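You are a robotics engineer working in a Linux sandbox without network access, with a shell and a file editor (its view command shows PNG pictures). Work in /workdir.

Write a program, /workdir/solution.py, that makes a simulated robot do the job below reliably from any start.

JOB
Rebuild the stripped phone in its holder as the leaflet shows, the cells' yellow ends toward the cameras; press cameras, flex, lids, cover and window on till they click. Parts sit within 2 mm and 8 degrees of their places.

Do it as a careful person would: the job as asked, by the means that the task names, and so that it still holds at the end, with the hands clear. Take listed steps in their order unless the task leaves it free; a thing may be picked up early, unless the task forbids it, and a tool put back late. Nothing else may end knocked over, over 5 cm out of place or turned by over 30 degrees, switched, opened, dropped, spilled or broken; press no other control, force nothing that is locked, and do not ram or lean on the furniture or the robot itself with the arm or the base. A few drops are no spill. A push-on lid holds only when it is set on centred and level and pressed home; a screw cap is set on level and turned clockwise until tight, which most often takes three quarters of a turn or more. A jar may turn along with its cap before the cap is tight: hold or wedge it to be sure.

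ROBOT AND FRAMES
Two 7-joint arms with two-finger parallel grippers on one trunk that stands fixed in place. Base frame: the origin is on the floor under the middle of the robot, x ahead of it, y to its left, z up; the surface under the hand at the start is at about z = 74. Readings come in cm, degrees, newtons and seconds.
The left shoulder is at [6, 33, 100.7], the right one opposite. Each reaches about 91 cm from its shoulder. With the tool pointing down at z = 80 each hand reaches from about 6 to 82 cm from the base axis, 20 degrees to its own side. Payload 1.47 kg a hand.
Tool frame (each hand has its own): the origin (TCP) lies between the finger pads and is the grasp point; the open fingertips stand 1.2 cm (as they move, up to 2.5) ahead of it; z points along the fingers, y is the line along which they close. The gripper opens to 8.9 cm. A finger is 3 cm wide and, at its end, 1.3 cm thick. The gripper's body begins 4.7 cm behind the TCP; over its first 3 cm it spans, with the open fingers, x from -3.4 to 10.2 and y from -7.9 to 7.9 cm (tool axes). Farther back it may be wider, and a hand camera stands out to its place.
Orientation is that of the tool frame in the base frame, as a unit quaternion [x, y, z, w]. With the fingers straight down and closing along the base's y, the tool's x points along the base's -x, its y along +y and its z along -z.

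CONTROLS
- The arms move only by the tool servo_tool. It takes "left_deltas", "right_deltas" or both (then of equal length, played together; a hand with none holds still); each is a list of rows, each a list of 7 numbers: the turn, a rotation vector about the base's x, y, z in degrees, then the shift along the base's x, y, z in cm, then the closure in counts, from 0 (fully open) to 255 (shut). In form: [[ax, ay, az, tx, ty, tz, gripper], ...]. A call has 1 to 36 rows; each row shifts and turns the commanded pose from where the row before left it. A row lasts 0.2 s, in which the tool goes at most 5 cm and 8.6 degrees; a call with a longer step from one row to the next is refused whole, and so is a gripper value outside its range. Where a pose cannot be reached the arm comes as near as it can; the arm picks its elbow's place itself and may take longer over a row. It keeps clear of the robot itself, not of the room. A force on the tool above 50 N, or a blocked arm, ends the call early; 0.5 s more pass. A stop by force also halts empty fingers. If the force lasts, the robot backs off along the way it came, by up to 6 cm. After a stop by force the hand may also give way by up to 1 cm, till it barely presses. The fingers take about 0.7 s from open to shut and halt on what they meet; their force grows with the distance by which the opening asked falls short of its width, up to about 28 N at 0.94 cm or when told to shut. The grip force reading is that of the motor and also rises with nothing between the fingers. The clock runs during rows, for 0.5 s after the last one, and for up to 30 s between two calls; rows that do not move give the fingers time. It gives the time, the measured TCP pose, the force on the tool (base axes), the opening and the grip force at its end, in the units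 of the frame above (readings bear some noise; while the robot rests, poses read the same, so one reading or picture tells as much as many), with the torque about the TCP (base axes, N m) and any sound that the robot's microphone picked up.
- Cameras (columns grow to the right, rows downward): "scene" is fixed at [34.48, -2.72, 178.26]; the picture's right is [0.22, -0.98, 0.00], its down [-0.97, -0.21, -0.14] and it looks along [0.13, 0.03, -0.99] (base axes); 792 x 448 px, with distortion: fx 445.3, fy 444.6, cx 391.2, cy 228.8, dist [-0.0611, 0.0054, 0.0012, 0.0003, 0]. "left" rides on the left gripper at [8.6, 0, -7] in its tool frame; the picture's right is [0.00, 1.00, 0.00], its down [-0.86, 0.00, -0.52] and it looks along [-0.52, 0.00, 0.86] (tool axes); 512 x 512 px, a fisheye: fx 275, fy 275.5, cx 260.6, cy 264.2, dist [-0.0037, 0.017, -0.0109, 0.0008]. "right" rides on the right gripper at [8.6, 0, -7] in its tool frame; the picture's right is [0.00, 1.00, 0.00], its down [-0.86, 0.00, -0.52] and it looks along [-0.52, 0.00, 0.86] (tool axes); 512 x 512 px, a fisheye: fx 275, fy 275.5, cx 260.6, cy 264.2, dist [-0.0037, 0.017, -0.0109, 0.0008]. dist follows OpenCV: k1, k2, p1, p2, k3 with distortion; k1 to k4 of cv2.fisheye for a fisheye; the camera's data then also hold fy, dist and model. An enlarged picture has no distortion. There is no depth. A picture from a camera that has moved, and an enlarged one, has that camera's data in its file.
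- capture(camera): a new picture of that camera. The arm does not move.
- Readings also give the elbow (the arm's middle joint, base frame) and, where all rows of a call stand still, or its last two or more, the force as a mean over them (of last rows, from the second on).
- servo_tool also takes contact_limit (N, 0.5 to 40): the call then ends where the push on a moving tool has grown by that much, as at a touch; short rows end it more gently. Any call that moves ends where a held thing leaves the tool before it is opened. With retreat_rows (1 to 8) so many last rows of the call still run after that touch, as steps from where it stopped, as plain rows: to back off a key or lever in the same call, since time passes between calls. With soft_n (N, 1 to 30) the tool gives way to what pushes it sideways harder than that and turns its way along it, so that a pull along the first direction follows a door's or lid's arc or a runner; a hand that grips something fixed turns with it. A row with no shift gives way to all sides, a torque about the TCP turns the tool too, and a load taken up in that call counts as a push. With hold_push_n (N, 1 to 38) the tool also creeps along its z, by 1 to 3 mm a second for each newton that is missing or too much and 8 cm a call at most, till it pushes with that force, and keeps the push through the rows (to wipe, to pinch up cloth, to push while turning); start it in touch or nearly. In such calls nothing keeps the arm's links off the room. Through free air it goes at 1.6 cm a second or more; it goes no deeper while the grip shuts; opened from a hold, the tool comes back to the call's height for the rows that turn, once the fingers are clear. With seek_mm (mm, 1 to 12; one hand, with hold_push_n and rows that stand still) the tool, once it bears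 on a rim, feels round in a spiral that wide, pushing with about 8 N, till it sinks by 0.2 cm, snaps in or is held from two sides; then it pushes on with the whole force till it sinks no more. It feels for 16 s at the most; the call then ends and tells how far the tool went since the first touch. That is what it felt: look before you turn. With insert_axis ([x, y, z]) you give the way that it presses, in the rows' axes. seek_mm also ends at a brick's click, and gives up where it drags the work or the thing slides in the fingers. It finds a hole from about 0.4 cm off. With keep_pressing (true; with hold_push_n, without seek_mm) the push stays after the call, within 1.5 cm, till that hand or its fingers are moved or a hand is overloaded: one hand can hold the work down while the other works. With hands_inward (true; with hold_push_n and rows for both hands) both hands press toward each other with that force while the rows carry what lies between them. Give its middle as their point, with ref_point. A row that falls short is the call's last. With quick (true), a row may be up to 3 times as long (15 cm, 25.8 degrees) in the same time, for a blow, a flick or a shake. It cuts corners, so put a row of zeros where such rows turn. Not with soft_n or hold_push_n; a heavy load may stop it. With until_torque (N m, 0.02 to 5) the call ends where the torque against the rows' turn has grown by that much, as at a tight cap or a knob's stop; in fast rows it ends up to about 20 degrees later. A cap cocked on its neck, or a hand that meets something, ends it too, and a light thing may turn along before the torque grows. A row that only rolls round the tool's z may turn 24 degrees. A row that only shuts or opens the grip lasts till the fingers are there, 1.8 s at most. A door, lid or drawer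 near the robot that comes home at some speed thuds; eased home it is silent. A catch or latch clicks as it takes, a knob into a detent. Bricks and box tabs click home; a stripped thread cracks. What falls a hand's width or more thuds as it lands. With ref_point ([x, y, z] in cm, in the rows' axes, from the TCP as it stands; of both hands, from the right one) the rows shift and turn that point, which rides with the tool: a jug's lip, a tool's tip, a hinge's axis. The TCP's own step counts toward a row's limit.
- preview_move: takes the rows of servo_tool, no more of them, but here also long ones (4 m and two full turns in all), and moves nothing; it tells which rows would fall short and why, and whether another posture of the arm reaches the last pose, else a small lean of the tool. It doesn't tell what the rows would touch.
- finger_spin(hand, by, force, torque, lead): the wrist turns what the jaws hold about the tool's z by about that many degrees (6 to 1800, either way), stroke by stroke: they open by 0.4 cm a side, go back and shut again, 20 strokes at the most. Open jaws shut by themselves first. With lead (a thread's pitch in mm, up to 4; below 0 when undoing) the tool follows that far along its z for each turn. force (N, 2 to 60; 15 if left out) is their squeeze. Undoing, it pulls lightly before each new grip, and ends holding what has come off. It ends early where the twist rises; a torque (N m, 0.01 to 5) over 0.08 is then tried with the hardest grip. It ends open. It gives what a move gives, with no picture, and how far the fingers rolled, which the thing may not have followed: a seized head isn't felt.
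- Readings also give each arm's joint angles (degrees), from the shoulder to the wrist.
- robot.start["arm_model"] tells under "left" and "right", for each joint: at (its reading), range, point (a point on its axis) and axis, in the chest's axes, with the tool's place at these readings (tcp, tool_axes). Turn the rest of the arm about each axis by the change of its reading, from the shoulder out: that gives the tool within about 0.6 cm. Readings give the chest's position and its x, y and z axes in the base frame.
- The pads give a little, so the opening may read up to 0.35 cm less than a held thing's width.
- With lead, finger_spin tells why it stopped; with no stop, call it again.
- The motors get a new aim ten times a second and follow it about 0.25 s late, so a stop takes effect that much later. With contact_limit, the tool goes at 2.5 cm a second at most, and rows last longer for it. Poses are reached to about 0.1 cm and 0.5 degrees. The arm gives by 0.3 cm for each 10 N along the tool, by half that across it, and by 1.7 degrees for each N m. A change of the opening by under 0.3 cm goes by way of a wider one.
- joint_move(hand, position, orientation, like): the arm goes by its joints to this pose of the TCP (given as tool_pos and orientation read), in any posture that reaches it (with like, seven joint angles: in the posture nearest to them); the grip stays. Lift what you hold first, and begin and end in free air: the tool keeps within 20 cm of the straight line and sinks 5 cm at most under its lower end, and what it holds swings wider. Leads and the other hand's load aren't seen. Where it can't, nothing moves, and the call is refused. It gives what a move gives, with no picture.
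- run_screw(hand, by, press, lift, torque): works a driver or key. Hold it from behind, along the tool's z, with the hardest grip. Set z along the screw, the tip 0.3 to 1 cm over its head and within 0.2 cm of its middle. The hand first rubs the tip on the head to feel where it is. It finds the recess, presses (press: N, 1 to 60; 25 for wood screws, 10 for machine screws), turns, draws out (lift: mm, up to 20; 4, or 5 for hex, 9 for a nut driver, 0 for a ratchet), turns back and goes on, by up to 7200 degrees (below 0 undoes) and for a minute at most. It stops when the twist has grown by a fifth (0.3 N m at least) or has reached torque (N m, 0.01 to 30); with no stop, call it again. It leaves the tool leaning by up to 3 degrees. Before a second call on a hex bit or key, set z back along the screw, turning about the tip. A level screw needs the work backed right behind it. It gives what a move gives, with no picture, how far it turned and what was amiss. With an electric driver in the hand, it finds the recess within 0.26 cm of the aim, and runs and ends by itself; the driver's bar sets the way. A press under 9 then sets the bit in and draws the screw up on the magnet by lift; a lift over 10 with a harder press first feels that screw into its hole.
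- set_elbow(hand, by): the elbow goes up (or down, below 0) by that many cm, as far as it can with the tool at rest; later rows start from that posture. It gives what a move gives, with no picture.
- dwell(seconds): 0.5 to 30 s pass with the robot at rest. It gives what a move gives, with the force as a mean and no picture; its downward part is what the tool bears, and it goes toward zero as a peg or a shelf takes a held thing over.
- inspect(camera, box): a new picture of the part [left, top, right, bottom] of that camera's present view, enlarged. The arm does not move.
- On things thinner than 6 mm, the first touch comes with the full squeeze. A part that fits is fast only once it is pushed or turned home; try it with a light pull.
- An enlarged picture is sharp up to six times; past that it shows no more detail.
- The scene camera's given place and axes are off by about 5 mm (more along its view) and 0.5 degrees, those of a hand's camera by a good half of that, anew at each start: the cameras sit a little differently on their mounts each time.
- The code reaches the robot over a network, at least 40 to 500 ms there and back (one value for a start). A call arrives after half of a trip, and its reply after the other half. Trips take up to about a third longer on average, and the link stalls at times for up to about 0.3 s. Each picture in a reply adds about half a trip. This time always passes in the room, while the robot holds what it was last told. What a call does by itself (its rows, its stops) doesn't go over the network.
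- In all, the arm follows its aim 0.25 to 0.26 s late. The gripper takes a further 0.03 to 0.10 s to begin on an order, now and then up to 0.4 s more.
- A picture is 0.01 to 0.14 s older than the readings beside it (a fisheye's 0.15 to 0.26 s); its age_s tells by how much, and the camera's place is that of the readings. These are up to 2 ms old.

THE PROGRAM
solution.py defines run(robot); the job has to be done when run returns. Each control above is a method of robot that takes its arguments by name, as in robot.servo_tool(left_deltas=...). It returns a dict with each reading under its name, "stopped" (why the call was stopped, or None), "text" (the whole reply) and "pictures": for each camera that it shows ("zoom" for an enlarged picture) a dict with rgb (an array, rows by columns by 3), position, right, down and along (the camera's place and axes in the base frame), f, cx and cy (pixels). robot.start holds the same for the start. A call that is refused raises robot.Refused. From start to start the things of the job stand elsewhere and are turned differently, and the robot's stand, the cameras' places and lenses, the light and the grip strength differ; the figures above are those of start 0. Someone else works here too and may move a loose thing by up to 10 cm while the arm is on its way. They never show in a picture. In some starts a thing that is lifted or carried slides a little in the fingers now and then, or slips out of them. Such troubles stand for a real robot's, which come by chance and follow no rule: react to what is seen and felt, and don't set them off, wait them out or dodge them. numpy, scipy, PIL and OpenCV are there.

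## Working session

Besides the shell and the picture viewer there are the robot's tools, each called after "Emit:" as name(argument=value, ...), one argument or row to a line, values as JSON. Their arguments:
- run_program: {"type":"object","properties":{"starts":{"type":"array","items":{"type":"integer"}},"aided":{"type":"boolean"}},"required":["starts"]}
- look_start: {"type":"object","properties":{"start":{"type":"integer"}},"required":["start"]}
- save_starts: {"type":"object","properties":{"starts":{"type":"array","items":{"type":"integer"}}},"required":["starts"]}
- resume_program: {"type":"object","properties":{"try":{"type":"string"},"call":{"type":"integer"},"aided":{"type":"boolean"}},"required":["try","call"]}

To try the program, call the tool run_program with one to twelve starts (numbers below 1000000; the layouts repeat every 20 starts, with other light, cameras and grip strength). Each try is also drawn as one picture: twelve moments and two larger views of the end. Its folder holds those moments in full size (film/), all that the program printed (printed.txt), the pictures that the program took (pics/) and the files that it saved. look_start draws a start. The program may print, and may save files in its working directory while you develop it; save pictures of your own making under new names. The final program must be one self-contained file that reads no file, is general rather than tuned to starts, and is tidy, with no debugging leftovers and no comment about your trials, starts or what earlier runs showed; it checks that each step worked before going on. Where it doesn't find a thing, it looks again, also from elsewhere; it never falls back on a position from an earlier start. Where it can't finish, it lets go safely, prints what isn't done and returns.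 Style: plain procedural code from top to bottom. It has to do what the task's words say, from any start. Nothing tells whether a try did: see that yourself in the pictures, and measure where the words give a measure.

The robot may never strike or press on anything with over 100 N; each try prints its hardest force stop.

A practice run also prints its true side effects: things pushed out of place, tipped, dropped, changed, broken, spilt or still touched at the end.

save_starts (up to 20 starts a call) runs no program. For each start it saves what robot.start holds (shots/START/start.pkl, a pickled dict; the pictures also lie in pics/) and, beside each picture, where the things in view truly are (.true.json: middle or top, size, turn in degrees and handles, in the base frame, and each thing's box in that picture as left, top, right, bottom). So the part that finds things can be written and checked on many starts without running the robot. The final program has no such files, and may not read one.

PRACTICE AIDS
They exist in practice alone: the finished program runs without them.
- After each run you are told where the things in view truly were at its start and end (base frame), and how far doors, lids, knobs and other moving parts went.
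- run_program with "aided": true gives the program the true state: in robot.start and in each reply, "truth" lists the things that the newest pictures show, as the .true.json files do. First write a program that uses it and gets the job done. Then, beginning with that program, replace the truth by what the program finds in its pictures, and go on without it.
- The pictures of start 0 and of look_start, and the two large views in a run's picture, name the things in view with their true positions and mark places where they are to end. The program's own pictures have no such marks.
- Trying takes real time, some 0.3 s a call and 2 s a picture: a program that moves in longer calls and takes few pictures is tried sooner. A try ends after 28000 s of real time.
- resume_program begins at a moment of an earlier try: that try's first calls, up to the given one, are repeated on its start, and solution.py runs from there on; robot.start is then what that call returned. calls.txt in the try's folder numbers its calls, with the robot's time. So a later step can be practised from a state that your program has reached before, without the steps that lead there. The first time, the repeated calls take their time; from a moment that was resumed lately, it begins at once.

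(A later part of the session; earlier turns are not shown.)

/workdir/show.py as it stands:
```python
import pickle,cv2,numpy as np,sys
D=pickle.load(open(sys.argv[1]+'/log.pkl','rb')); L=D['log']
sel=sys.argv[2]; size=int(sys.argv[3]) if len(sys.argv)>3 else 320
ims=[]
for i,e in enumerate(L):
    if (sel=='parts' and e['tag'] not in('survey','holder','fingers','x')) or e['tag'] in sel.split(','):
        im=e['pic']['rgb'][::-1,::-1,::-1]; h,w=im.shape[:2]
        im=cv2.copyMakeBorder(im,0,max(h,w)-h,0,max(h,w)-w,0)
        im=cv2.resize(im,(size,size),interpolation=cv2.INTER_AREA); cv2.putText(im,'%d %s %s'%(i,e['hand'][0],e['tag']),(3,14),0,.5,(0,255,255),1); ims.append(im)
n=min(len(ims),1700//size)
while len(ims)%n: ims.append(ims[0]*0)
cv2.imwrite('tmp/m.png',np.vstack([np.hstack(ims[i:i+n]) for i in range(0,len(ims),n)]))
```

Emit:
run_program(
  starts=[20,21,23,26,27,29],
  aided=true,
)

```text
start 20: the program ran to its end; ended at 112 s after 83 calls; force stops 0; side effects: none; picture: runs/013_start20/film.png
truly, at the start (base frame, cm): battery cell middle [50.4, -20.3, 74.3], turned 76.0 degrees; battery cell middle [48.6, 17.2, 74.3], turned -134.0 degrees; main board middle [66.1, 20.4, 74.3], turned 138.0 degrees; usb board middle [54.8, 19.4, 74.3], turned 140.0 degrees; loudspeaker middle [40.8, 0.5, 74.3], turned 135.0 degrees; vibration motor middle [43.1, -14.0, 74.3], turned 133.0 degrees; wide camera middle [57.1, -13.8, 74.4], turned -172.0 degrees; zoom camera middle [43.9, 24.8, 74.4], turned 138.0 degrees; flex bridge middle [63.3, -12.5, 74.3], turned 46.0 degrees; copper shield lid middle [41.0, 1.7, 74.6], turned -139.0 degrees; speaker lid middle [49.4, 9.0, 74.2], turned 138.0 degrees; teal back cover middle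 [64.4, -28.9, 74.5], turned 87.0 degrees; camera window middle [72.6, -19.9, 74.2], turned 155.0 degrees; end guide middle [41.8, 42.5, 75.1], turned -87.0 degrees; end guide middle [48.0, 42.5, 75.1], turned -94.0 degrees; end guide middle [54.2, 42.5, 75.1], turned -88.0 degrees
truly, at the end (base frame, cm): battery cell middle [50.4, -20.3, 74.3], turned 76.0 degrees; battery cell middle [48.6, 17.2, 74.3], turned -134.0 degrees; earpiece middle [73.3, -13.8, 74.3], turned -9.0 degrees; main board middle [66.1, 20.4, 74.3], turned 138.0 degrees; usb board middle [54.8, 19.4, 74.3], turned 140.0 degrees; loudspeaker middle [40.8, 0.5, 74.3], turned 135.0 degrees; vibration motor middle [43.1, -14.0, 74.3], turned 133.0 degrees; front camera middle [65.0, -20.2, 74.3], turned 32.0 degrees; wide camera middle [57.1, -13.8, 74.4], turned -172.0 degrees; zoom camera middle [43.9, 24.8, 74.4], turned 138.0 degrees; flex bridge middle [63.3, -12.5, 74.3], turned 46.0 degrees; copper shield lid middle [41.0, 1.7, 74.6], turned -139.0 degrees; speaker lid middle [49.4, 9.0, 74.2], turned 138.0 degrees; teal back cover middle [64.4, -28.9, 74.5], turned 87.0 degrees; camera window middle [72.6, -19.9, 74.2], turned 155.0 degrees; end guide middle [41.8, 42.5, 75.1], turned -87.0 degrees
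[53.5  0.  74. ]
REFUSED right [ 73.3 -13.8  95. ] -9.0 it found no way there; nothing moved
19 39

start 21: the program ran to its end; ended at 141 s after 81 calls; force stops 0; side effects: none; picture: runs/013_start21/film.png
truly, at the start (base frame, cm): battery cell middle [45.7, 0.6, 74.3], turned -35.0 degrees; battery cell middle [49.7, 8.9, 74.3], turned -89.0 degrees; earpiece middle [38.4, 15.0, 74.3], turned 98.0 degrees; main board middle [61.0, -7.9, 74.3], turned -18.0 degrees; usb board middle [35.9, -34.4, 74.3], turned -162.0 degrees; loudspeaker middle [53.3, -29.3, 74.3], turned -102.0 degrees; vibration motor middle [43.8, 12.9, 74.3], turned 42.0 degrees; front camera middle [24.4, -14.3, 74.3], turned 79.0 degrees; wide camera middle [22.6, 4.8, 74.4], turned -138.0 degrees; zoom camera middle [56.5, 0.5, 74.4], turned 8.0 degrees; flex bridge middle [30.3, -0.5, 74.3], turned -64.0 degrees; copper shield lid middle [45.9, -18.3, 74.2], turned -41.0 degrees; speaker lid middle [41.9, -22.8, 74.2], turned 89.0 degrees; teal back cover middle [41.7, -43.7, 74.5], turned -108.0 degrees; camera window middle [49.6, -42.5, 74.8], turned -50.0 degrees; thumb nut middle [53.0, 27.7, 74.8], turned 90.0 degrees
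truly, at the end (base frame, cm): battery cell middle [45.7, 0.6, 74.3], turned -35.0 degrees; battery cell middle [49.7, 8.9, 74.3], turned -89.0 degrees; earpiece middle [38.4, 15.0, 74.3], turned 98.0 degrees; main board middle [61.0, -7.9, 74.3], turned -18.0 degrees; usb board middle [35.9, -34.4, 74.3], turned -162.0 degrees; loudspeaker middle [53.3, -29.3, 74.3], turned -102.0 degrees; vibration motor middle [43.8, 12.9, 74.3], turned 42.0 degrees; front camera middle [24.4, -14.3, 74.3], turned 79.0 degrees; wide camera middle [22.6, 4.8, 74.4], turned -138.0 degrees; zoom camera middle [56.5, 0.5, 74.4], turned 8.0 degrees; flex bridge middle [30.3, -0.5, 74.3], turned -64.0 degrees; copper shield lid middle [45.9, -18.3, 74.2], turned -41.0 degrees; speaker lid middle [41.9, -22.8, 74.2], turned 89.0 degrees; teal back cover middle [41.7, -43.7, 74.5], turned -108.0 degrees; camera window middle [49.6, -42.5, 74.8], turned -50.0 degrees; end guide middle [39.2, 32.5, 75.1], turned -88.0 degrees
[ 38.5 -10.   74. ]
no view (np.float64(26.5), np.float64(-28.0))
18 38

start 23: the program ran to its end; ended at 147 s after 79 calls; force stops 0; side effects: none; picture: runs/013_start23/film.png
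truly, at the start (base frame, cm): battery cell middle [39.6, 10.3, 74.3], turned -26.0 degrees; battery cell middle [70.2, 19.6, 74.3], turned 175.0 degrees; earpiece middle [58.0, 9.8, 74.3], turned 116.0 degrees; main board middle [35.1, -1.2, 74.3], turned -137.0 degrees; usb board middle [33.9, -29.3, 74.3], turned 150.0 degrees; loudspeaker middle [54.6, 11.6, 74.3], turned 162.0 degrees; vibration motor middle [37.0, -12.5, 74.3], turned 6.0 degrees; front camera middle [69.4, 2.2, 74.3], turned -97.0 degrees; wide camera middle [69.4, 8.7, 74.4], turned 9.0 degrees; zoom camera middle [43.2, 3.8, 74.4], turned 137.0 degrees; flex bridge middle [69.7, -14.8, 74.3], turned 21.0 degrees; copper shield lid middle [61.8, 11.9, 74.2], turned 13.0 degrees; speaker lid middle [73.8, 9.1, 74.2], turned 91.0 degrees; teal back cover middle [55.0, -27.9, 74.5], turned -107.0 degrees; camera window middle [43.6, -17.1, 74.2], turned 117.0 degrees; end guide middle [43.0, 37.6, 75.1], turned -94.0 degrees
truly, at the end (base frame, cm): battery cell middle [39.6, 10.3, 74.3], turned -26.0 degrees; battery cell middle [70.2, 19.6, 74.3], turned 175.0 degrees; earpiece middle [58.0, 9.8, 74.3], turned 116.0 degrees; main board middle [35.1, -1.2, 74.3], turned -137.0 degrees; usb board middle [33.9, -29.3, 74.3], turned 150.0 degrees; loudspeaker middle [54.6, 11.6, 74.3], turned 162.0 degrees; vibration motor middle [37.0, -12.5, 74.3], turned 6.0 degrees; wide camera middle [64.1, 15.7, 74.4], turned 14.0 degrees; zoom camera middle [43.2, 3.8, 74.4], turned 137.0 degrees; flex bridge middle [69.7, -14.8, 74.3], turned 21.0 degrees; copper shield lid middle [61.8, 11.9, 74.2], turned 13.0 degrees; speaker lid middle [73.8, 9.1, 74.2], turned 91.0 degrees; teal back cover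 middle [55.0, -27.9, 74.5], turned -107.0 degrees; camera window middle [43.6, -17.1, 74.2], turned 117.0 degrees; end guide middle [36.8, 37.5, 75.1], turned -87.0 degrees; end guide middle [43.0, 37.6, 75.1], turned -94.0 degrees
[48.5 -5.  74. ]
no reach ('front camera',) [69.4  2.2 74.3]
no reach ('speaker lid',) [73.8  9.1 74.2]
18 37

start 26: the program ran to its end; ended at 120 s after 83 calls; force stops 0; side effects: none; picture: runs/013_start26/film.png
truly, at the start (base frame, cm): battery cell middle [41.3, 19.5, 74.3], turned 40.0 degrees; battery cell middle [52.9, 4.9, 74.3], turned 4.0 degrees; earpiece middle [47.9, 7.8, 74.3], turned -76.0 degrees; main board middle [48.9, 13.4, 74.3], turned 176.0 degrees; usb board middle [41.9, -22.5, 74.3], turned 170.0 degrees; loudspeaker middle [51.9, -24.1, 74.3], turned -114.0 degrees; vibration motor middle [64.5, -14.9, 74.3], turned -37.0 degrees; front camera middle [46.5, 3.1, 74.3], turned -178.0 degrees; wide camera middle [36.9, -0.1, 74.4], turned -124.0 degrees; zoom camera middle [51.2, 17.0, 74.4], turned 177.0 degrees; flex bridge middle [58.9, -26.9, 74.3], turned 114.0 degrees; copper shield lid middle [50.7, 25.6, 74.2], turned -58.0 degrees; speaker lid middle [52.1, -7.6, 74.8], turned 178.0 degrees; teal back cover middle [38.6, -35.3, 74.5], turned -39.0 degrees; camera window middle [62.7, 7.4, 74.2], turned -59.0 degrees; thumb nut middle [58.0, 27.7, 74.8], turned 90.0 degrees
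truly, at the end (base frame, cm): battery cell middle [41.3, 19.5, 74.3], turned 40.0 degrees; battery cell middle [52.9, 4.9, 74.3], turned 4.0 degrees; earpiece middle [47.9, 7.8, 74.3], turned -76.0 degrees; main board middle [48.9, 13.4, 74.3], turned 176.0 degrees; usb board middle [41.9, -22.5, 74.3], turned 170.0 degrees; loudspeaker middle [51.9, -24.1, 74.3], turned -114.0 degrees; vibration motor middle [64.5, -14.9, 74.3], turned -37.0 degrees; front camera middle [46.5, 3.1, 74.3], turned -178.0 degrees; wide camera middle [36.9, -0.1, 74.4], turned -124.0 degrees; zoom camera middle [51.2, 17.0, 74.4], turned 177.0 degrees; flex bridge middle [58.9, -26.9, 74.3], turned 114.0 degrees; copper shield lid middle [50.7, 25.6, 74.2], turned -58.0 degrees; speaker lid middle [52.1, -7.6, 74.8], turned 178.0 degrees; teal back cover middle [38.6, -35.3, 74.5], turned -39.0 degrees; camera window middle [62.7, 7.4, 74.2], turned -59.0 degrees; end guide middle [38.0, 32.5, 75.1], turned -94.0 degrees
[ 43.5 -10.   74. ]
18 39

start 27: the program ran to its end; ended at 117 s after 79 calls; force stops 0; side effects: none; picture: runs/013_start27/film.png
truly, at the start (base frame, cm): battery cell middle [31.5, -31.3, 74.3], turned -97.0 degrees; battery cell middle [47.8, 10.5, 74.3], turned 113.0 degrees; earpiece middle [28.3, 6.6, 74.3], turned 168.0 degrees; main board middle [32.0, 20.9, 74.3], turned 14.0 degrees; usb board middle [46.1, -20.1, 74.3], turned -136.0 degrees; loudspeaker middle [37.2, -25.2, 74.3], turned -57.0 degrees; vibration motor middle [27.5, -38.7, 74.3], turned 33.0 degrees; front camera middle [31.5, 13.5, 74.3], turned 98.0 degrees; wide camera middle [59.1, 3.0, 74.4], turned 103.0 degrees; zoom camera middle [51.7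, 4.4, 74.4], turned -133.0 degrees; flex bridge middle [58.5, -23.4, 74.3], turned -155.0 degrees; copper shield lid middle [51.0, -21.3, 74.2], turned 18.0 degrees; speaker lid middle [59.5, 14.7, 74.2], turned 139.0 degrees; teal back cover middle [44.8, -37.4, 74.5], turned -134.0 degrees; camera window middle [31.7, -6.2, 75.4], turned 134.0 degrees; parts rest middle [53.5, -10.0, 74.5], turned -90.0 degrees
truly, at the end (base frame, cm): battery cell middle [27.3, -25.5, 74.3], turned -96.0 degrees; battery cell middle [47.8, 10.5, 74.3], turned 113.0 degrees; earpiece middle [28.3, 6.6, 74.3], turned 168.0 degrees; main board middle [32.0, 20.9, 74.3], turned 14.0 degrees; usb board middle [46.1, -20.1, 74.3], turned -136.0 degrees; loudspeaker middle [37.2, -25.2, 74.3], turned -57.0 degrees; vibration motor middle [27.5, -38.7, 74.3], turned 33.0 degrees; front camera middle [31.5, 13.5, 74.3], turned 98.0 degrees; wide camera middle [59.1, 3.0, 74.4], turned 103.0 degrees; zoom camera middle [51.7, 4.4, 74.4], turned -133.0 degrees; flex bridge middle [58.5, -23.4, 74.3], turned -155.0 degrees; copper shield lid middle [51.0, -21.3, 74.2], turned 18.0 degrees; speaker lid middle [59.5, 14.7, 74.2], turned 139.0 degrees; teal back cover middle [44.8, -37.4, 74.5], turned -134.0 degrees; camera window middle [31.7, -6.2, 75.4], turned 134.0 degrees; end guide middle [39.2, 32.5, 75.1], turned -88.0 degrees
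[ 38.5 -10.   74. ]
no view (np.float64(26.5), np.float64(-28.0))
no reach ('vibration motor',) [ 27.5 -38.7  74.3]
20 37

start 29: the program ran to its end; ended at 119 s after 83 calls; force stops 0; side effects: none; picture: runs/013_start29/film.png
truly, at the start (base frame, cm): battery cell middle [59.1, 10.1, 74.3], turned 53.0 degrees; battery cell middle [37.6, -17.7, 74.3], turned 8.0 degrees; earpiece middle [35.6, -24.2, 74.3], turned 115.0 degrees; main board middle [53.5, 2.0, 74.3], turned 8.0 degrees; usb board middle [40.5, -24.0, 74.3], turned 67.0 degrees; loudspeaker middle [42.2, -2.2, 74.3], turned 141.0 degrees; vibration motor middle [35.1, -7.5, 74.3], turned -153.0 degrees; front camera middle [67.4, -3.8, 74.3], turned 143.0 degrees; wide camera middle [45.0, 10.1, 74.4], turned -11.0 degrees; zoom camera middle [42.0, 4.8, 74.4], turned 128.0 degrees; flex bridge middle [42.2, -31.4, 74.3], turned -87.0 degrees; copper shield lid middle [42.0, -41.4, 74.7], turned 118.0 degrees; speaker lid middle [56.8, -11.8, 75.1], turned 103.0 degrees; teal back cover middle [49.1, -40.3, 74.5], turned -107.0 degrees; camera window middle [54.3, -26.2, 74.2], turned -164.0 degrees; end guide middle [43.0, 27.6, 75.1], turned -94.0 degrees
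truly, at the end (base frame, cm): battery cell middle [59.1, 10.1, 74.3], turned 53.0 degrees; battery cell middle [37.6, -17.7, 74.3], turned 8.0 degrees; earpiece middle [35.6, -24.2, 74.3], turned 115.0 degrees; main board middle [53.5, 2.0, 74.3], turned 8.0 degrees; usb board middle [40.5, -24.0, 74.3], turned 67.0 degrees; loudspeaker middle [42.2, -2.2, 74.3], turned 141.0 degrees; vibration motor middle [35.1, -7.5, 74.3], turned -153.0 degrees; front camera middle [67.4, -3.8, 74.3], turned 143.0 degrees; wide camera middle [45.0, 10.1, 74.4], turned -11.0 degrees; zoom camera middle [42.0, 4.8, 74.4], turned 128.0 degrees; flex bridge middle [42.2, -31.4, 74.3], turned -87.0 degrees; copper shield lid middle [42.0, -41.4, 74.7], turned 118.0 degrees; speaker lid middle [56.8, -11.8, 75.1], turned 103.0 degrees; teal back cover middle [49.1, -40.3, 74.5], turned -107.0 degrees; camera window middle [54.3, -26.2, 74.2], turned -164.0 degrees; laminating mould middle [43.0, 47.5, 76.6], turned -90.0 degrees
[ 48.5 -15.   74. ]
19 39
```

Emit:
run_program(
  starts=[30,31,32,33,34,35,36,37,38,39],
  aided=true,
)

```text
start 30: the program ran to its end; ended at 116 s after 83 calls; force stops 0; side effects: none; picture: runs/014_start30/film.png
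truly, at the start (base frame, cm): battery cell middle [35.1, -21.8, 74.3], turned -180.0 degrees; battery cell middle [37.7, 11.1, 74.3], turned 112.0 degrees; earpiece middle [37.4, 20.8, 74.3], turned 18.0 degrees; main board middle [55.4, 19.5, 74.3], turned -39.0 degrees; usb board middle [32.4, -15.3, 74.3], turned 135.0 degrees; loudspeaker middle [31.4, 3.7, 74.3], turned -88.0 degrees; vibration motor middle [46.5, 17.4, 74.3], turned -50.0 degrees; front camera middle [32.5, -5.1, 74.3], turned 46.0 degrees; wide camera middle [42.0, 1.6, 74.4], turned -99.0 degrees; zoom camera middle [43.1, 7.3, 74.4], turned -9.0 degrees; flex bridge middle [49.9, -17.0, 74.9], turned -174.0 degrees; copper shield lid middle [29.8, -20.3, 74.2], turned -106.0 degrees; speaker lid middle [50.1, -18.6, 74.2], turned -12.0 degrees; teal back cover middle [47.8, -30.0, 74.5], turned -132.0 degrees; camera window middle [57.9, -37.4, 74.2], turned 164.0 degrees; parts rest middle [58.5, -10.0, 74.5], turned -90.0 degrees
truly, at the end (base frame, cm): battery cell middle [35.1, -21.8, 74.3], turned -180.0 degrees; battery cell middle [37.7, 11.1, 74.3], turned 112.0 degrees; earpiece middle [37.4, 20.8, 74.3], turned 18.0 degrees; main board middle [55.4, 19.5, 74.3], turned -39.0 degrees; usb board middle [32.4, -15.3, 74.3], turned 135.0 degrees; loudspeaker middle [31.4, 3.7, 74.3], turned -88.0 degrees; front camera middle [32.5, -5.1, 74.3], turned 46.0 degrees; wide camera middle [42.0, 1.6, 74.4], turned -99.0 degrees; zoom camera middle [43.1, 7.3, 74.4], turned -9.0 degrees; flex bridge middle [49.9, -17.0, 74.9], turned -174.0 degrees; copper shield lid middle [29.8, -20.3, 74.2], turned -106.0 degrees; speaker lid middle [50.1, -18.6, 74.2], turned -12.0 degrees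; teal back cover middle [47.8, -30.0, 74.5], turned -132.0 degrees; camera window middle [57.9, -37.4, 74.2], turned 164.0 degrees; end guide middle [38.0, 32.6, 75.1], turned -94.0 degrees; end guide middle [31.8, 32.5, 75.1], turned -87.0 degrees
[ 43.5 -10.   74. ]
18 39

start 31: the program ran to its end; ended at 128 s after 83 calls; force stops 0; side effects: none; picture: runs/014_start31/film.png
truly, at the start (base frame, cm): battery cell middle [24.1, -11.7, 74.3], turned 170.0 degrees; battery cell middle [48.4, 6.6, 74.3], turned 92.0 degrees; earpiece middle [62.2, -1.6, 74.3], turned 135.0 degrees; main board middle [33.8, 4.1, 74.3], turned -10.0 degrees; usb board middle [40.7, 7.6, 74.3], turned -102.0 degrees; loudspeaker middle [45.1, -17.7, 74.3], turned -37.0 degrees; vibration motor middle [60.2, 5.1, 74.3], turned -116.0 degrees; front camera middle [49.5, 20.7, 74.3], turned 158.0 degrees; wide camera middle [26.0, -3.3, 74.4], turned -79.0 degrees; zoom camera middle [36.5, 16.3, 74.4], turned -98.0 degrees; flex bridge middle [33.5, -19.2, 74.3], turned -173.0 degrees; copper shield lid middle [45.2, -10.6, 74.9], turned -83.0 degrees; speaker lid middle [50.5, -19.3, 74.2], turned 158.0 degrees; teal back cover middle [32.2, -32.3, 74.5], turned -17.0 degrees; camera window middle [41.3, 21.8, 74.2], turned -137.0 degrees; parts rest middle [53.5, -5.0, 74.5], turned -90.0 degrees
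truly, at the end (base frame, cm): battery cell middle [24.1, -11.7, 74.3], turned 170.0 degrees; battery cell middle [48.4, 6.6, 74.3], turned 92.0 degrees; earpiece middle [62.2, -1.6, 74.3], turned 135.0 degrees; main board middle [33.8, 4.1, 74.3], turned -10.0 degrees; usb board middle [40.7, 7.6, 74.3], turned -102.0 degrees; loudspeaker middle [45.1, -17.7, 74.3], turned -37.0 degrees; vibration motor middle [60.2, 5.1, 74.3], turned -116.0 degrees; front camera middle [49.5, 20.7, 74.3], turned 158.0 degrees; wide camera middle [26.0, -3.3, 74.4], turned -79.0 degrees; zoom camera middle [36.5, 16.3, 74.4], turned -98.0 degrees; flex bridge middle [33.5, -19.2, 74.3], turned -173.0 degrees; copper shield lid middle [45.2, -10.6, 74.9], turned -83.0 degrees; speaker lid middle [50.5, -19.3, 74.2], turned 158.0 degrees; teal back cover middle [32.2, -32.3, 74.5], turned -17.0 degrees; camera window middle [41.3, 21.8, 74.2], turned -137.0 degrees; end guide middle [39.2, 37.5, 75.1], turned -88.0 degrees
[38.5 -5.  74. ]
18 39

start 32: the program ran to its end; ended at 120 s after 83 calls; force stops 0; side effects: none; picture: runs/014_start32/film.png
truly, at the start (base frame, cm): battery cell middle [36.0, 26.7, 74.3], turned -107.0 degrees; battery cell middle [34.4, 6.3, 74.3], turned -145.0 degrees; earpiece middle [40.4, 18.1, 74.3], turned -77.0 degrees; main board middle [35.4, -13.9, 74.3], turned 116.0 degrees; usb board middle [51.7, -18.5, 74.3], turned 32.0 degrees; loudspeaker middle [58.4, -16.1, 74.3], turned -101.0 degrees; vibration motor middle [43.6, -16.4, 74.3], turned -95.0 degrees; front camera middle [51.1, 21.4, 74.3], turned 35.0 degrees; wide camera middle [49.5, 7.6, 74.4], turned -27.0 degrees; zoom camera middle [50.2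, 12.5, 74.4], turned 103.0 degrees; flex bridge middle [50.0, -24.9, 74.3], turned -135.0 degrees; copper shield lid middle [36.8, 24.4, 74.6], turned 90.0 degrees; speaker lid middle [44.4, -17.8, 74.5], turned 8.0 degrees; teal back cover middle [51.4, -35.0, 74.5], turned 73.0 degrees; camera window middle [35.9, -27.7, 74.2], turned 82.0 degrees; parts rest middle [58.5, -5.0, 74.5], turned -90.0 degrees
truly, at the end (base frame, cm): battery cell middle [36.0, 26.7, 74.3], turned -107.0 degrees; battery cell middle [34.4, 6.3, 74.3], turned -145.0 degrees; earpiece middle [40.4, 18.1, 74.3], turned -77.0 degrees; main board middle [35.4, -13.9, 74.3], turned 116.0 degrees; usb board middle [51.7, -18.5, 74.3], turned 32.0 degrees; loudspeaker middle [58.4, -16.1, 74.3], turned -101.0 degrees; vibration motor middle [43.6, -16.4, 74.3], turned -95.0 degrees; front camera middle [51.1, 21.4, 74.3], turned 35.0 degrees; wide camera middle [49.5, 7.6, 74.4], turned -27.0 degrees; zoom camera middle [50.2, 12.5, 74.4], turned 103.0 degrees; flex bridge middle [50.0, -24.9, 74.3], turned -135.0 degrees; copper shield lid middle [36.8, 24.4, 74.6], turned 90.0 degrees; speaker lid middle [44.4, -17.8, 74.5], turned 8.0 degrees; teal back cover middle [51.4, -35.0, 74.5], turned 73.0 degrees; camera window middle [35.9, -27.7, 74.2], turned 82.0 degrees; end guide middle [38.0, 37.6, 75.1], turned -94.0 degrees
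[43.5 -5.  74. ]
18 39

start 33: the program ran to its end; ended at 113 s after 81 calls; force stops 0; side effects: none; picture: runs/014_start33/film.png
truly, at the start (base frame, cm): battery cell middle [26.7, 25.4, 74.3], turned -85.0 degrees; battery cell middle [24.5, 2.1, 74.3], turned 52.0 degrees; earpiece middle [51.7, 5.4, 74.3], turned 105.0 degrees; main board middle [35.6, -18.4, 74.3], turned 22.0 degrees; usb board middle [34.9, 13.3, 74.6], turned -9.0 degrees; loudspeaker middle [39.1, 7.4, 74.3], turned 134.0 degrees; vibration motor middle [47.9, 4.7, 74.3], turned -117.0 degrees; front camera middle [43.9, 21.9, 74.3], turned 97.0 degrees; wide camera middle [39.4, 25.6, 74.4], turned -135.0 degrees; zoom camera middle [43.4, 3.3, 74.4], turned -31.0 degrees; flex bridge middle [50.4, 11.8, 74.3], turned -25.0 degrees; copper shield lid middle [60.2, 2.3, 74.2], turned -159.0 degrees; speaker lid middle [33.2, 12.8, 74.2], turned 81.0 degrees; teal back cover middle [49.8, -28.7, 74.5], turned 15.0 degrees; camera window middle [45.0, 17.2, 74.2], turned -160.0 degrees; thumb nut middle [53.0, 32.7, 74.8], turned 90.0 degrees
truly, at the end (base frame, cm): battery cell middle [26.7, 25.4, 74.3], turned -85.0 degrees; battery cell middle [24.5, 2.1, 74.3], turned 52.0 degrees; earpiece middle [51.7, 5.4, 74.3], turned 105.0 degrees; main board middle [35.6, -18.4, 74.3], turned 22.0 degrees; usb board middle [34.9, 13.3, 74.6], turned -9.0 degrees; loudspeaker middle [39.1, 7.4, 74.3], turned 134.0 degrees; vibration motor middle [47.9, 4.7, 74.3], turned -117.0 degrees; front camera middle [43.9, 21.9, 74.3], turned 97.0 degrees; wide camera middle [39.4, 25.6, 74.4], turned -135.0 degrees; zoom camera middle [43.4, 3.3, 74.4], turned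 -31.0 degrees; flex bridge middle [50.4, 11.8, 74.3], turned -25.0 degrees; copper shield lid middle [60.2, 2.3, 74.2], turned -159.0 degrees; speaker lid middle [33.2, 12.8, 74.2], turned 81.0 degrees; teal back cover middle [49.8, -28.7, 74.5], turned 15.0 degrees; camera window middle [45.0, 17.2, 74.2], turned -160.0 degrees; end guide middle [39.2, 37.5, 75.1], turned -88.0 degrees
[38.5 -5.  74. ]
no reach ('battery cell', 0) [26.7 25.4 74.3]
18 38

start 34: the program ran to its end; ended at 121 s after 79 calls; force stops 0; side effects: none; picture: runs/014_start34/film.png
truly, at the start (base frame, cm): battery cell middle [43.7, 17.9, 74.3], turned 40.0 degrees; battery cell middle [33.2, 29.0, 74.3], turned 145.0 degrees; earpiece middle [59.1, -7.9, 74.3], turned -142.0 degrees; main board middle [27.2, 11.3, 74.3], turned 70.0 degrees; usb board middle [55.7, -18.2, 74.3], turned 171.0 degrees; loudspeaker middle [25.5, -10.8, 74.3], turned -149.0 degrees; vibration motor middle [53.3, 11.8, 74.3], turned 3.0 degrees; front camera middle [50.6, 18.7, 74.3], turned 17.0 degrees; wide camera middle [41.6, -15.5, 74.4], turned -69.0 degrees; zoom camera middle [43.1, 31.2, 74.4], turned 7.0 degrees; flex bridge middle [25.7, -3.6, 74.3], turned 160.0 degrees; copper shield lid middle [49.8, -14.2, 74.2], turned 94.0 degrees; speaker lid middle [34.7, 12.9, 74.2], turned -115.0 degrees; teal back cover middle [32.8, -23.1, 74.5], turned 108.0 degrees; camera window middle [44.6, -28.0, 74.2], turned -26.0 degrees; end guide middle [39.2, 42.5, 75.1], turned -88.0 degrees
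truly, at the end (base frame, cm): battery cell middle [43.7, 17.9, 74.3], turned 40.0 degrees; battery cell middle [33.2, 29.0, 74.3], turned 145.0 degrees; earpiece middle [59.1, -7.9, 74.3], turned -142.0 degrees; main board middle [27.2, 11.3, 74.3], turned 70.0 degrees; usb board middle [55.7, -18.2, 74.3], turned 171.0 degrees; loudspeaker middle [25.5, -10.8, 74.3], turned -149.0 degrees; vibration motor middle [53.3, 11.8, 74.3], turned 3.0 degrees; front camera middle [50.6, 18.7, 74.3], turned 17.0 degrees; wide camera middle [41.6, -15.5, 74.4], turned -69.0 degrees; zoom camera middle [43.1, 31.2, 74.4], turned 7.0 degrees; flex bridge middle [25.7, -3.6, 74.3], turned 160.0 degrees; copper shield lid middle [49.8, -14.2, 74.2], turned 94.0 degrees; speaker lid middle [34.7, 12.9, 74.2], turned -115.0 degrees; teal back cover middle [32.8, -23.1, 74.5], turned 108.0 degrees; camera window middle [44.6, -28.0, 74.2], turned -26.0 degrees; end guide middle [39.2, 42.5, 75.1], turned -88.0 degrees
[38.5  0.  74. ]
no view (np.float64(26.5), np.float64(-34.0))
STOP stopped (right hand): the arm was blocked; the commanded pose is now the measured one
LEANT right [26.5 -9.4 94. ] 90
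LEANT right [40.5 -9.4 94. ] 90
no view (np.float64(26.5), np.float64(28.0))
18 37

start 35: the program ran to its end; ended at 119 s after 83 calls; force stops 0; side effects: none; picture: runs/014_start35/film.png
truly, at the start (base frame, cm): battery cell middle [34.3, 6.5, 74.3], turned 131.0 degrees; battery cell middle [44.1, -1.9, 74.3], turned 63.0 degrees; earpiece middle [35.2, 13.8, 74.3], turned 112.0 degrees; main board middle [29.4, -14.5, 74.3], turned -138.0 degrees; usb board middle [50.8, -27.5, 74.3], turned 114.0 degrees; loudspeaker middle [36.4, -6.5, 74.3], turned 35.0 degrees; vibration motor middle [35.6, -22.5, 74.3], turned 163.0 degrees; front camera middle [49.0, 3.2, 74.3], turned 125.0 degrees; wide camera middle [31.9, 0.0, 74.4], turned 98.0 degrees; zoom camera middle [53.6, -4.9, 74.4], turned -41.0 degrees; flex bridge middle [32.8, -43.5, 74.3], turned -16.0 degrees; copper shield lid middle [41.1, 4.8, 74.2], turned 53.0 degrees; speaker lid middle [40.9, 13.2, 74.2], turned 80.0 degrees; teal back cover middle [45.9, -41.7, 74.5], turned 133.0 degrees; camera window middle [34.3, 5.6, 74.8], turned -1.0 degrees; end guide middle [38.0, 27.6, 75.1], turned -94.0 degrees
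truly, at the end (base frame, cm): battery cell middle [34.3, 6.5, 74.3], turned 131.0 degrees; battery cell middle [44.1, -1.9, 74.3], turned 63.0 degrees; earpiece middle [35.2, 13.8, 74.3], turned 112.0 degrees; main board middle [29.4, -14.5, 74.3], turned -138.0 degrees; usb board middle [50.8, -27.5, 74.3], turned 114.0 degrees; loudspeaker middle [36.4, -6.5, 74.3], turned 35.0 degrees; vibration motor middle [35.6, -22.5, 74.3], turned 163.0 degrees; front camera middle [49.0, 3.2, 74.3], turned 125.0 degrees; wide camera middle [31.9, 0.0, 74.4], turned 98.0 degrees; zoom camera middle [53.6, -4.9, 74.4], turned -41.0 degrees; flex bridge middle [32.8, -43.5, 74.3], turned -16.0 degrees; copper shield lid middle [41.1, 4.8, 74.2], turned 53.0 degrees; speaker lid middle [40.9, 13.2, 74.2], turned 80.0 degrees; teal back cover middle [45.9, -41.7, 74.5], turned 133.0 degrees; camera window middle [34.3, 5.6, 74.8], turned -1.0 degrees; laminating mould middle [38.0, 47.5, 76.6], turned -90.0 degrees
[ 43.5 -15.   74. ]
19 39

start 36: the program ran to its end; ended at 102 s after 79 calls; force stops 0; side effects: none; picture: runs/014_start36/film.png
truly, at the start (base frame, cm): battery cell middle [35.8, -14.4, 74.3], turned -95.0 degrees; battery cell middle [25.3, 9.9, 74.3], turned -10.0 degrees; earpiece middle [22.8, 4.5, 74.3], turned 143.0 degrees; main board middle [39.9, 15.8, 74.3], turned -114.0 degrees; usb board middle [41.1, 10.4, 74.3], turned 34.0 degrees; loudspeaker middle [50.7, -15.4, 74.3], turned -88.0 degrees; vibration motor middle [59.3, 11.1, 74.3], turned -116.0 degrees; front camera middle [31.4, 20.0, 74.3], turned 20.0 degrees; wide camera middle [39.7, 26.3, 74.4], turned 23.0 degrees; zoom camera middle [46.0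, 22.2, 74.4], turned -141.0 degrees; flex bridge middle [43.7, -19.7, 74.3], turned 175.0 degrees; copper shield lid middle [26.6, 4.0, 74.2], turned -177.0 degrees; speaker lid middle [31.7, 4.2, 75.4], turned 35.0 degrees; teal back cover middle [34.3, -24.0, 74.5], turned 50.0 degrees; camera window middle [49.9, 15.6, 74.2], turned -127.0 degrees; parts rest middle [53.5, 0.0, 74.5], turned -90.0 degrees
truly, at the end (base frame, cm): battery cell middle [35.8, -14.4, 74.3], turned -95.0 degrees; battery cell middle [25.3, 9.9, 74.3], turned -10.0 degrees; earpiece middle [22.8, 4.5, 74.3], turned 143.0 degrees; main board middle [39.9, 15.8, 74.3], turned -114.0 degrees; usb board middle [41.1, 10.4, 74.3], turned 34.0 degrees; loudspeaker middle [50.7, -15.4, 74.3], turned -88.0 degrees; vibration motor middle [59.3, 11.1, 74.3], turned -116.0 degrees; front camera middle [31.4, 20.0, 74.3], turned 20.0 degrees; wide camera middle [39.7, 26.3, 74.4], turned 23.0 degrees; zoom camera middle [46.0, 22.2, 74.4], turned -141.0 degrees; flex bridge middle [43.7, -19.7, 74.3], turned 175.0 degrees; copper shield lid middle [26.6, 4.0, 74.2], turned -177.0 degrees; speaker lid middle [31.7, 4.2, 75.4], turned 35.0 degrees; teal back cover middle [34.3, -24.0, 74.5], turned 50.0 degrees; camera window middle [49.9, 15.6, 74.2], turned -127.0 degrees; end guide middle [39.2, 42.5, 75.1], turned -88.0 degrees
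[38.5  0.  74. ]
no view (np.float64(26.5), np.float64(-34.0))
STOP stopped (right hand): the arm was blocked; the commanded pose is now the measured one
LEANT right [26.5 -9.4 94. ] 90
no view (np.float64(26.5), np.float64(28.0))
18 37

start 37: the program ran to its end; ended at 104 s after 81 calls; force stops 0; side effects: none; picture: runs/014_start37/film.png
truly, at the start (base frame, cm): battery cell middle [61.7, 8.3, 74.3], turned -142.0 degrees; battery cell middle [59.4, 24.9, 74.3], turned 43.0 degrees; earpiece middle [35.9, 7.1, 74.5], turned -68.0 degrees; main board middle [39.3, 22.1, 74.3], turned -117.0 degrees; usb board middle [55.1, -17.0, 74.3], turned -53.0 degrees; loudspeaker middle [73.5, -3.4, 74.3], turned -92.0 degrees; vibration motor middle [41.6, -18.1, 74.3], turned 97.0 degrees; front camera middle [35.5, 1.4, 74.3], turned -32.0 degrees; wide camera middle [45.2, 10.4, 74.4], turned -169.0 degrees; zoom camera middle [46.8, -17.1, 74.4], turned 124.0 degrees; flex bridge middle [57.9, -29.5, 74.3], turned 172.0 degrees; copper shield lid middle [44.5, 4.8, 74.2], turned 126.0 degrees; speaker lid middle [41.1, -13.4, 74.2], turned 161.0 degrees; teal back cover middle [44.7, -31.2, 74.5], turned 34.0 degrees; camera window middle [34.1, 7.1, 74.2], turned 158.0 degrees; end guide middle [43.0, 37.5, 75.1], turned -94.0 degrees
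truly, at the end (base frame, cm): battery cell middle [61.7, 8.3, 74.3], turned -142.0 degrees; battery cell middle [59.4, 24.9, 74.3], turned 43.0 degrees; earpiece middle [35.9, 7.1, 74.5], turned -68.0 degrees; main board middle [39.3, 22.1, 74.3], turned -117.0 degrees; usb board middle [55.1, -17.0, 74.3], turned -53.0 degrees; loudspeaker middle [73.5, -3.4, 74.3], turned -92.0 degrees; vibration motor middle [41.6, -18.1, 74.3], turned 97.0 degrees; front camera middle [35.5, 1.4, 74.3], turned -32.0 degrees; wide camera middle [45.2, 10.4, 74.4], turned -169.0 degrees; zoom camera middle [46.8, -17.1, 74.4], turned 124.0 degrees; flex bridge middle [57.9, -29.5, 74.3], turned 172.0 degrees; copper shield lid middle [44.5, 4.8, 74.2], turned 126.0 degrees; speaker lid middle [41.1, -13.4, 74.2], turned 161.0 degrees; teal back cover middle [44.7, -31.2, 74.5], turned 34.0 degrees; camera window middle [34.1, 7.1, 74.2], turned 158.0 degrees; end guide middle [36.8, 37.5, 75.1], turned -87.0 degrees
[48.5 -5.  74. ]
no reach ('loudspeaker',) [73.5 -3.4 74.3]
18 38

start 38: the program ran to its end; ended at 160 s after 81 calls; force stops 0; side effects: none; picture: runs/014_start38/film.png
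truly, at the start (base frame, cm): battery cell middle [61.4, 4.7, 74.3], turned 36.0 degrees; battery cell middle [24.0, -7.0, 74.3], turned 167.0 degrees; earpiece middle [28.2, 7.9, 74.3], turned -8.0 degrees; main board middle [54.0, 12.7, 74.3], turned -97.0 degrees; usb board middle [43.9, -15.7, 74.3], turned -18.0 degrees; loudspeaker middle [44.2, -28.4, 74.3], turned 81.0 degrees; vibration motor middle [25.7, -14.6, 74.3], turned -165.0 degrees; front camera middle [40.1, 20.4, 74.3], turned -127.0 degrees; wide camera middle [50.9, -18.0, 74.4], turned -167.0 degrees; zoom camera middle [32.4, 2.9, 74.4], turned 28.0 degrees; flex bridge middle [61.1, -17.7, 74.3], turned 55.0 degrees; copper shield lid middle [40.0, 6.2, 74.2], turned -15.0 degrees; speaker lid middle [30.7, -13.2, 74.2], turned -141.0 degrees; teal back cover middle [29.7, -26.0, 74.5], turned 62.0 degrees; camera window middle [47.6, -9.2, 74.9], turned -118.0 degrees; thumb nut middle [53.0, 32.7, 74.8], turned 90.0 degrees
truly, at the end (base frame, cm): battery cell middle [61.4, 4.7, 74.3], turned 36.0 degrees; battery cell middle [24.0, -7.0, 74.3], turned 167.0 degrees; earpiece middle [28.2, 7.9, 74.3], turned -8.0 degrees; main board middle [54.0, 12.7, 74.3], turned -97.0 degrees; usb board middle [43.9, -15.7, 74.3], turned -18.0 degrees; loudspeaker middle [44.2, -28.4, 74.3], turned 81.0 degrees; vibration motor middle [25.7, -14.6, 74.3], turned -165.0 degrees; front camera middle [40.1, 20.4, 74.3], turned -127.0 degrees; wide camera middle [50.9, -18.0, 74.4], turned -167.0 degrees; zoom camera middle [32.4, 2.9, 74.4], turned 28.0 degrees; flex bridge middle [61.1, -17.7, 74.3], turned 55.0 degrees; copper shield lid middle [40.0, 6.2, 74.2], turned -15.0 degrees; speaker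 lid middle [30.7, -13.2, 74.2], turned -141.0 degrees; teal back cover middle [29.7, -26.0, 74.5], turned 62.0 degrees; camera window middle [47.6, -9.2, 74.9], turned -118.0 degrees; end guide middle [39.2, 37.5, 75.1], turned -88.0 degrees
[38.5 -5.  74. ]
no reach ('teal back cover',) [ 29.7 -26.   74.5]
18 38

start 39: the program ran to its end; ended at 142 s after 83 calls; force stops 0; side effects: none; picture: runs/014_start39/film.png
truly, at the start (base frame, cm): battery cell middle [24.2, 0.8, 74.3], turned -164.0 degrees; battery cell middle [37.8, 10.4, 74.3], turned -74.0 degrees; earpiece middle [45.8, 16.6, 74.3], turned 43.0 degrees; main board middle [28.8, 16.2, 74.3], turned 164.0 degrees; usb board middle [41.0, -17.1, 74.3], turned -108.0 degrees; loudspeaker middle [48.1, 7.2, 74.3], turned 22.0 degrees; vibration motor middle [47.4, -11.6, 74.3], turned 62.0 degrees; front camera middle [28.2, 8.8, 74.3], turned -159.0 degrees; wide camera middle [29.8, -16.7, 74.4], turned -103.0 degrees; zoom camera middle [62.5, -2.8, 74.4], turned 134.0 degrees; flex bridge middle [43.3, -24.0, 74.3], turned -30.0 degrees; copper shield lid middle [38.6, -9.5, 75.4], turned 159.0 degrees; speaker lid middle [24.4, 4.5, 74.5], turned -110.0 degrees; teal back cover middle [40.5, -37.8, 74.5], turned 80.0 degrees; camera window middle [36.1, 1.2, 74.9], turned -46.0 degrees; parts rest middle [53.5, -5.0, 74.5], turned -90.0 degrees
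truly, at the end (base frame, cm): battery cell middle [24.2, 0.8, 74.3], turned -164.0 degrees; battery cell middle [37.8, 10.4, 74.3], turned -74.0 degrees; earpiece middle [45.8, 16.6, 74.3], turned 43.0 degrees; main board middle [28.8, 16.2, 74.3], turned 164.0 degrees; usb board middle [41.0, -17.1, 74.3], turned -108.0 degrees; loudspeaker middle [48.1, 7.2, 74.3], turned 22.0 degrees; vibration motor middle [47.4, -11.6, 74.3], turned 62.0 degrees; front camera middle [28.2, 8.8, 74.3], turned -159.0 degrees; wide camera middle [29.8, -16.7, 74.4], turned -103.0 degrees; zoom camera middle [62.5, -2.8, 74.4], turned 134.0 degrees; flex bridge middle [43.3, -24.0, 74.3], turned -30.0 degrees; copper shield lid middle [38.6, -9.5, 75.4], turned 159.0 degrees; speaker lid middle [24.4, 4.5, 74.5], turned -110.0 degrees; teal back cover middle [40.5, -37.8, 74.5], turned 80.0 degrees; camera window middle [36.1, 1.2, 74.9], turned -46.0 degrees; end guide middle [39.2, 37.5, 75.1], turned -88.0 degrees
[38.5 -5.  74. ]
18 39
```

```bash
cd /workdir
python - <<'E'
import pickle,glob,numpy as np
for f in sorted(glob.glob('runs/01[34]*/log.pkl')):
    D=pickle.load(open(f,'rb')); H=D['H']
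    S={k:v for k,v in D['seen'].items() if any(w in k[0] for w in ('cell','earp','board','speaker','motor','camera','flex','lid','cover'))}
    c=np.array([v['centre'] for v in S.values()])
    rho=np.minimum(np.hypot(c[:,0]-6,c[:,1]-33),np.hypot(c[:,0]-6,c[:,1]+33))
    lf=D['seen'].get(('phone leaflet',))
    print(f[5:16],len(S),(c-H).min(0)[:2].round(),(c-H).max(0)[:2].round(),'rho',rho.min().round(1),rho.max().round(1),lf and (np.round(np.array(lf['centre'])-H)[:2].tolist(),lf['yaw']),[(k[0][:9],v['centre'][2],v['tilt']) for k,v in S.items() if v['tilt']>1 or v['foot_top_z'][0]>74.05])
E
```

```text
013_start20 15 [-13. -29.] [20. 25.] rho 38.8 70.0 ([35.0, -10.0], -82.0) [('copper sh', 74.6, 16)]
013_start21 15 [-16. -34.] [22. 25.] rho 26.2 60.5 None [('camera wi', 74.8, 24)]
013_start23 15 [-15. -24.] [25. 25.] rho 28.1 71.9 None []
013_start26 15 [ -7. -25.] [21. 36.] rho 32.7 62.2 None [('speaker l', 74.8, 51)]
013_start27 17 [-11. -29.] [21. 31.] rho 22.2 61.0 None [('camera wi', 75.4, 0)]
013_start29 15 [-13. -26.] [19. 25.] rho 30.9 68.0 None [('copper sh', 74.7, 37), ('speaker l', 75.1, 50)]
014_start30 15 [-14. -27.] [14. 31.] rho 27.0 52.1 None [('flex brid', 74.9, 10)]
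014_start31 15 [-14. -27.] [24. 27.] rho 26.2 64.4 None [('copper sh', 74.9, 41)]
014_start32 15 [ -9. -30.] [15. 32.] rho 30.4 55.1 None [('copper sh', 74.6, 15), ('speaker l', 74.5, 14)]
014_start33 15 [-14. -24.] [22. 31.] rho 22.1 62.3 None [('usb board', 74.6, 19)]
014_start34 15 [-13. -28.] [21. 31.] rho 27.5 58.7 None []
014_start35 15 [-14. -28.] [10. 29.] rho 28.8 55.3 None [('camera wi', 74.8, 0)]
014_start36 15 [-16. -24.] [21. 26.] rho 28.5 57.6 None [('speaker l', 75.4, 0)]
014_start37 15 [-14. -26.] [25. 30.] rho 35.0 73.7 None [('earpiece', 74.5, 19)]
014_start38 15 [-14. -23.] [23. 25.] rho 24.7 62.2 None [('camera wi', 74.9, 24)]
014_start39 15 [-14. -33.] [24. 22.] rho 28.3 64.1 None [('copper sh', 75.4, 0), ('speaker l', 74.5, 19), ('camera wi', 74.9, 27)]
```

```bash
cd /workdir; head -20 runs/014_start36/calls.txt | cut -c1-220; python - <<'E'
import pickle,glob,numpy as np
D=pickle.load(open('runs/014_start36/log.pkl','rb'))
for e in D['log'][:5]: print(e['tag'],e['cmd'],e['r']['right_tool_pos'],e['r']['right_joint angles'],e['r']['right_elbow'],e['r']['text'].split('\n')[-5:])
E
```

```text
1 3.5 s joint_move
2 7.8 s joint_move
3 7.8 s inspect
4 9.3 s joint_move
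5 9.4 s inspect
6 12.2 s joint_move
7 12.2 s inspect
8 13.9 s joint_move
9 13.9 s inspect
10 15.9 s joint_move
11 15.9 s inspect
12 18.8 s joint_move
13 18.8 s inspect
14 20.7 s joint_move
15 20.8 s inspect
16 22.8 s joint_move
17 22.8 s inspect
18 27.2 s joint_move
19 27.2 s inspect
20 27.3 s inspect
x [ 44.  -7. 106.] [43.98, -7.02, 105.89] [30.3, -3.6, 4.1, 105.7, 0.1, 78.1, 34.3] [8.83, -31.1, 130.46] ['right_finger_force: 0.0', 'right_joint angles: [30.3, -3.6, 4.1, 105.7, 0.1, 78.1, 34.3]', 'right_elbow: [8.83, -31.1, 130.46]', 'chest position: [-0.03, -0.02, 100.7]', 'chest axes: [[1.0, 0.0, 0.0], [0.0, 1.0, 0.0], [0.0, 0.0, 1.0]]']
survey [ 45.9 -34.   94. ] [45.9, -34.1, 93.96] [0.5, -11.6, -1.9, 133.9, -0.5, 57.7, -1.2] [5.1, -33.07, 130.5] ['right_finger_force: 0.1', 'right_joint angles: [0.5, -11.6, -1.9, 133.9, -0.5, 57.7, -1.2]', 'right_elbow: [5.1, -33.07, 130.5]', 'chest position: [-0.03, -0.03, 100.7]', 'chest axes: [[1.0, -0.0002, 0.0], [0.0002, 1.0, 0.0001], [0.0, -0.0001, 1.0]]']
survey [ 40.5 -25.4  94. ] [40.4, -25.45, 94.01] [9.7, -21.2, 2.7, 142.5, 1.1, 58.4, 101.4] [0.5, -33.76, 129.65] ['right_finger_force: 0.0', 'right_joint angles: [9.7, -21.2, 2.7, 142.5, 1.1, 58.4, 101.4]', 'right_elbow: [0.5, -33.76, 129.65]', 'chest position: [-0.03, -0.02, 100.7]', 'chest axes: [[1.0, 0.0, 0.0], [0.0, 1.0, 0.0], [0.0, 0.0, 1.0]]']
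survey [ 27.8  -10.12  94.03] [27.8, -10.12, 94.03] [43.2, -29.1, 3.4, 148.6, 0.8, 60.3, 135.5] [-1.39, -39.69, 128.8] ['the right forearm leant on something, up to 13 N', 'chest position: [-0.04, -0.02, 100.7]', 'chest axes: [[1.0, 0.0, 0.0001], [0.0, 1.0, 0.0], [-0.0001, 0.0, 1.0]]', 'stops so far: 1', 'stopped (right hand): the arm was blocked; the commanded pose is now the measured one']
survey [40.5 -9.4 94. ] [40.42, -9.34, 93.92] [37.1, -8.2, -2.6, 130.6, -0.4, 57.5, 124.8] [6.82, -32.75, 130.63] ['right_joint angles: [37.1, -8.2, -2.6, 130.6, -0.4, 57.5, 124.8]', 'right_elbow: [6.82, -32.75, 130.63]', 'chest position: [-0.03, -0.02, 100.7]', 'chest axes: [[1.0, 0.0, 0.0], [0.0, 1.0, 0.0], [0.0, 0.0, 1.0]]', 'stops so far: 1']
```

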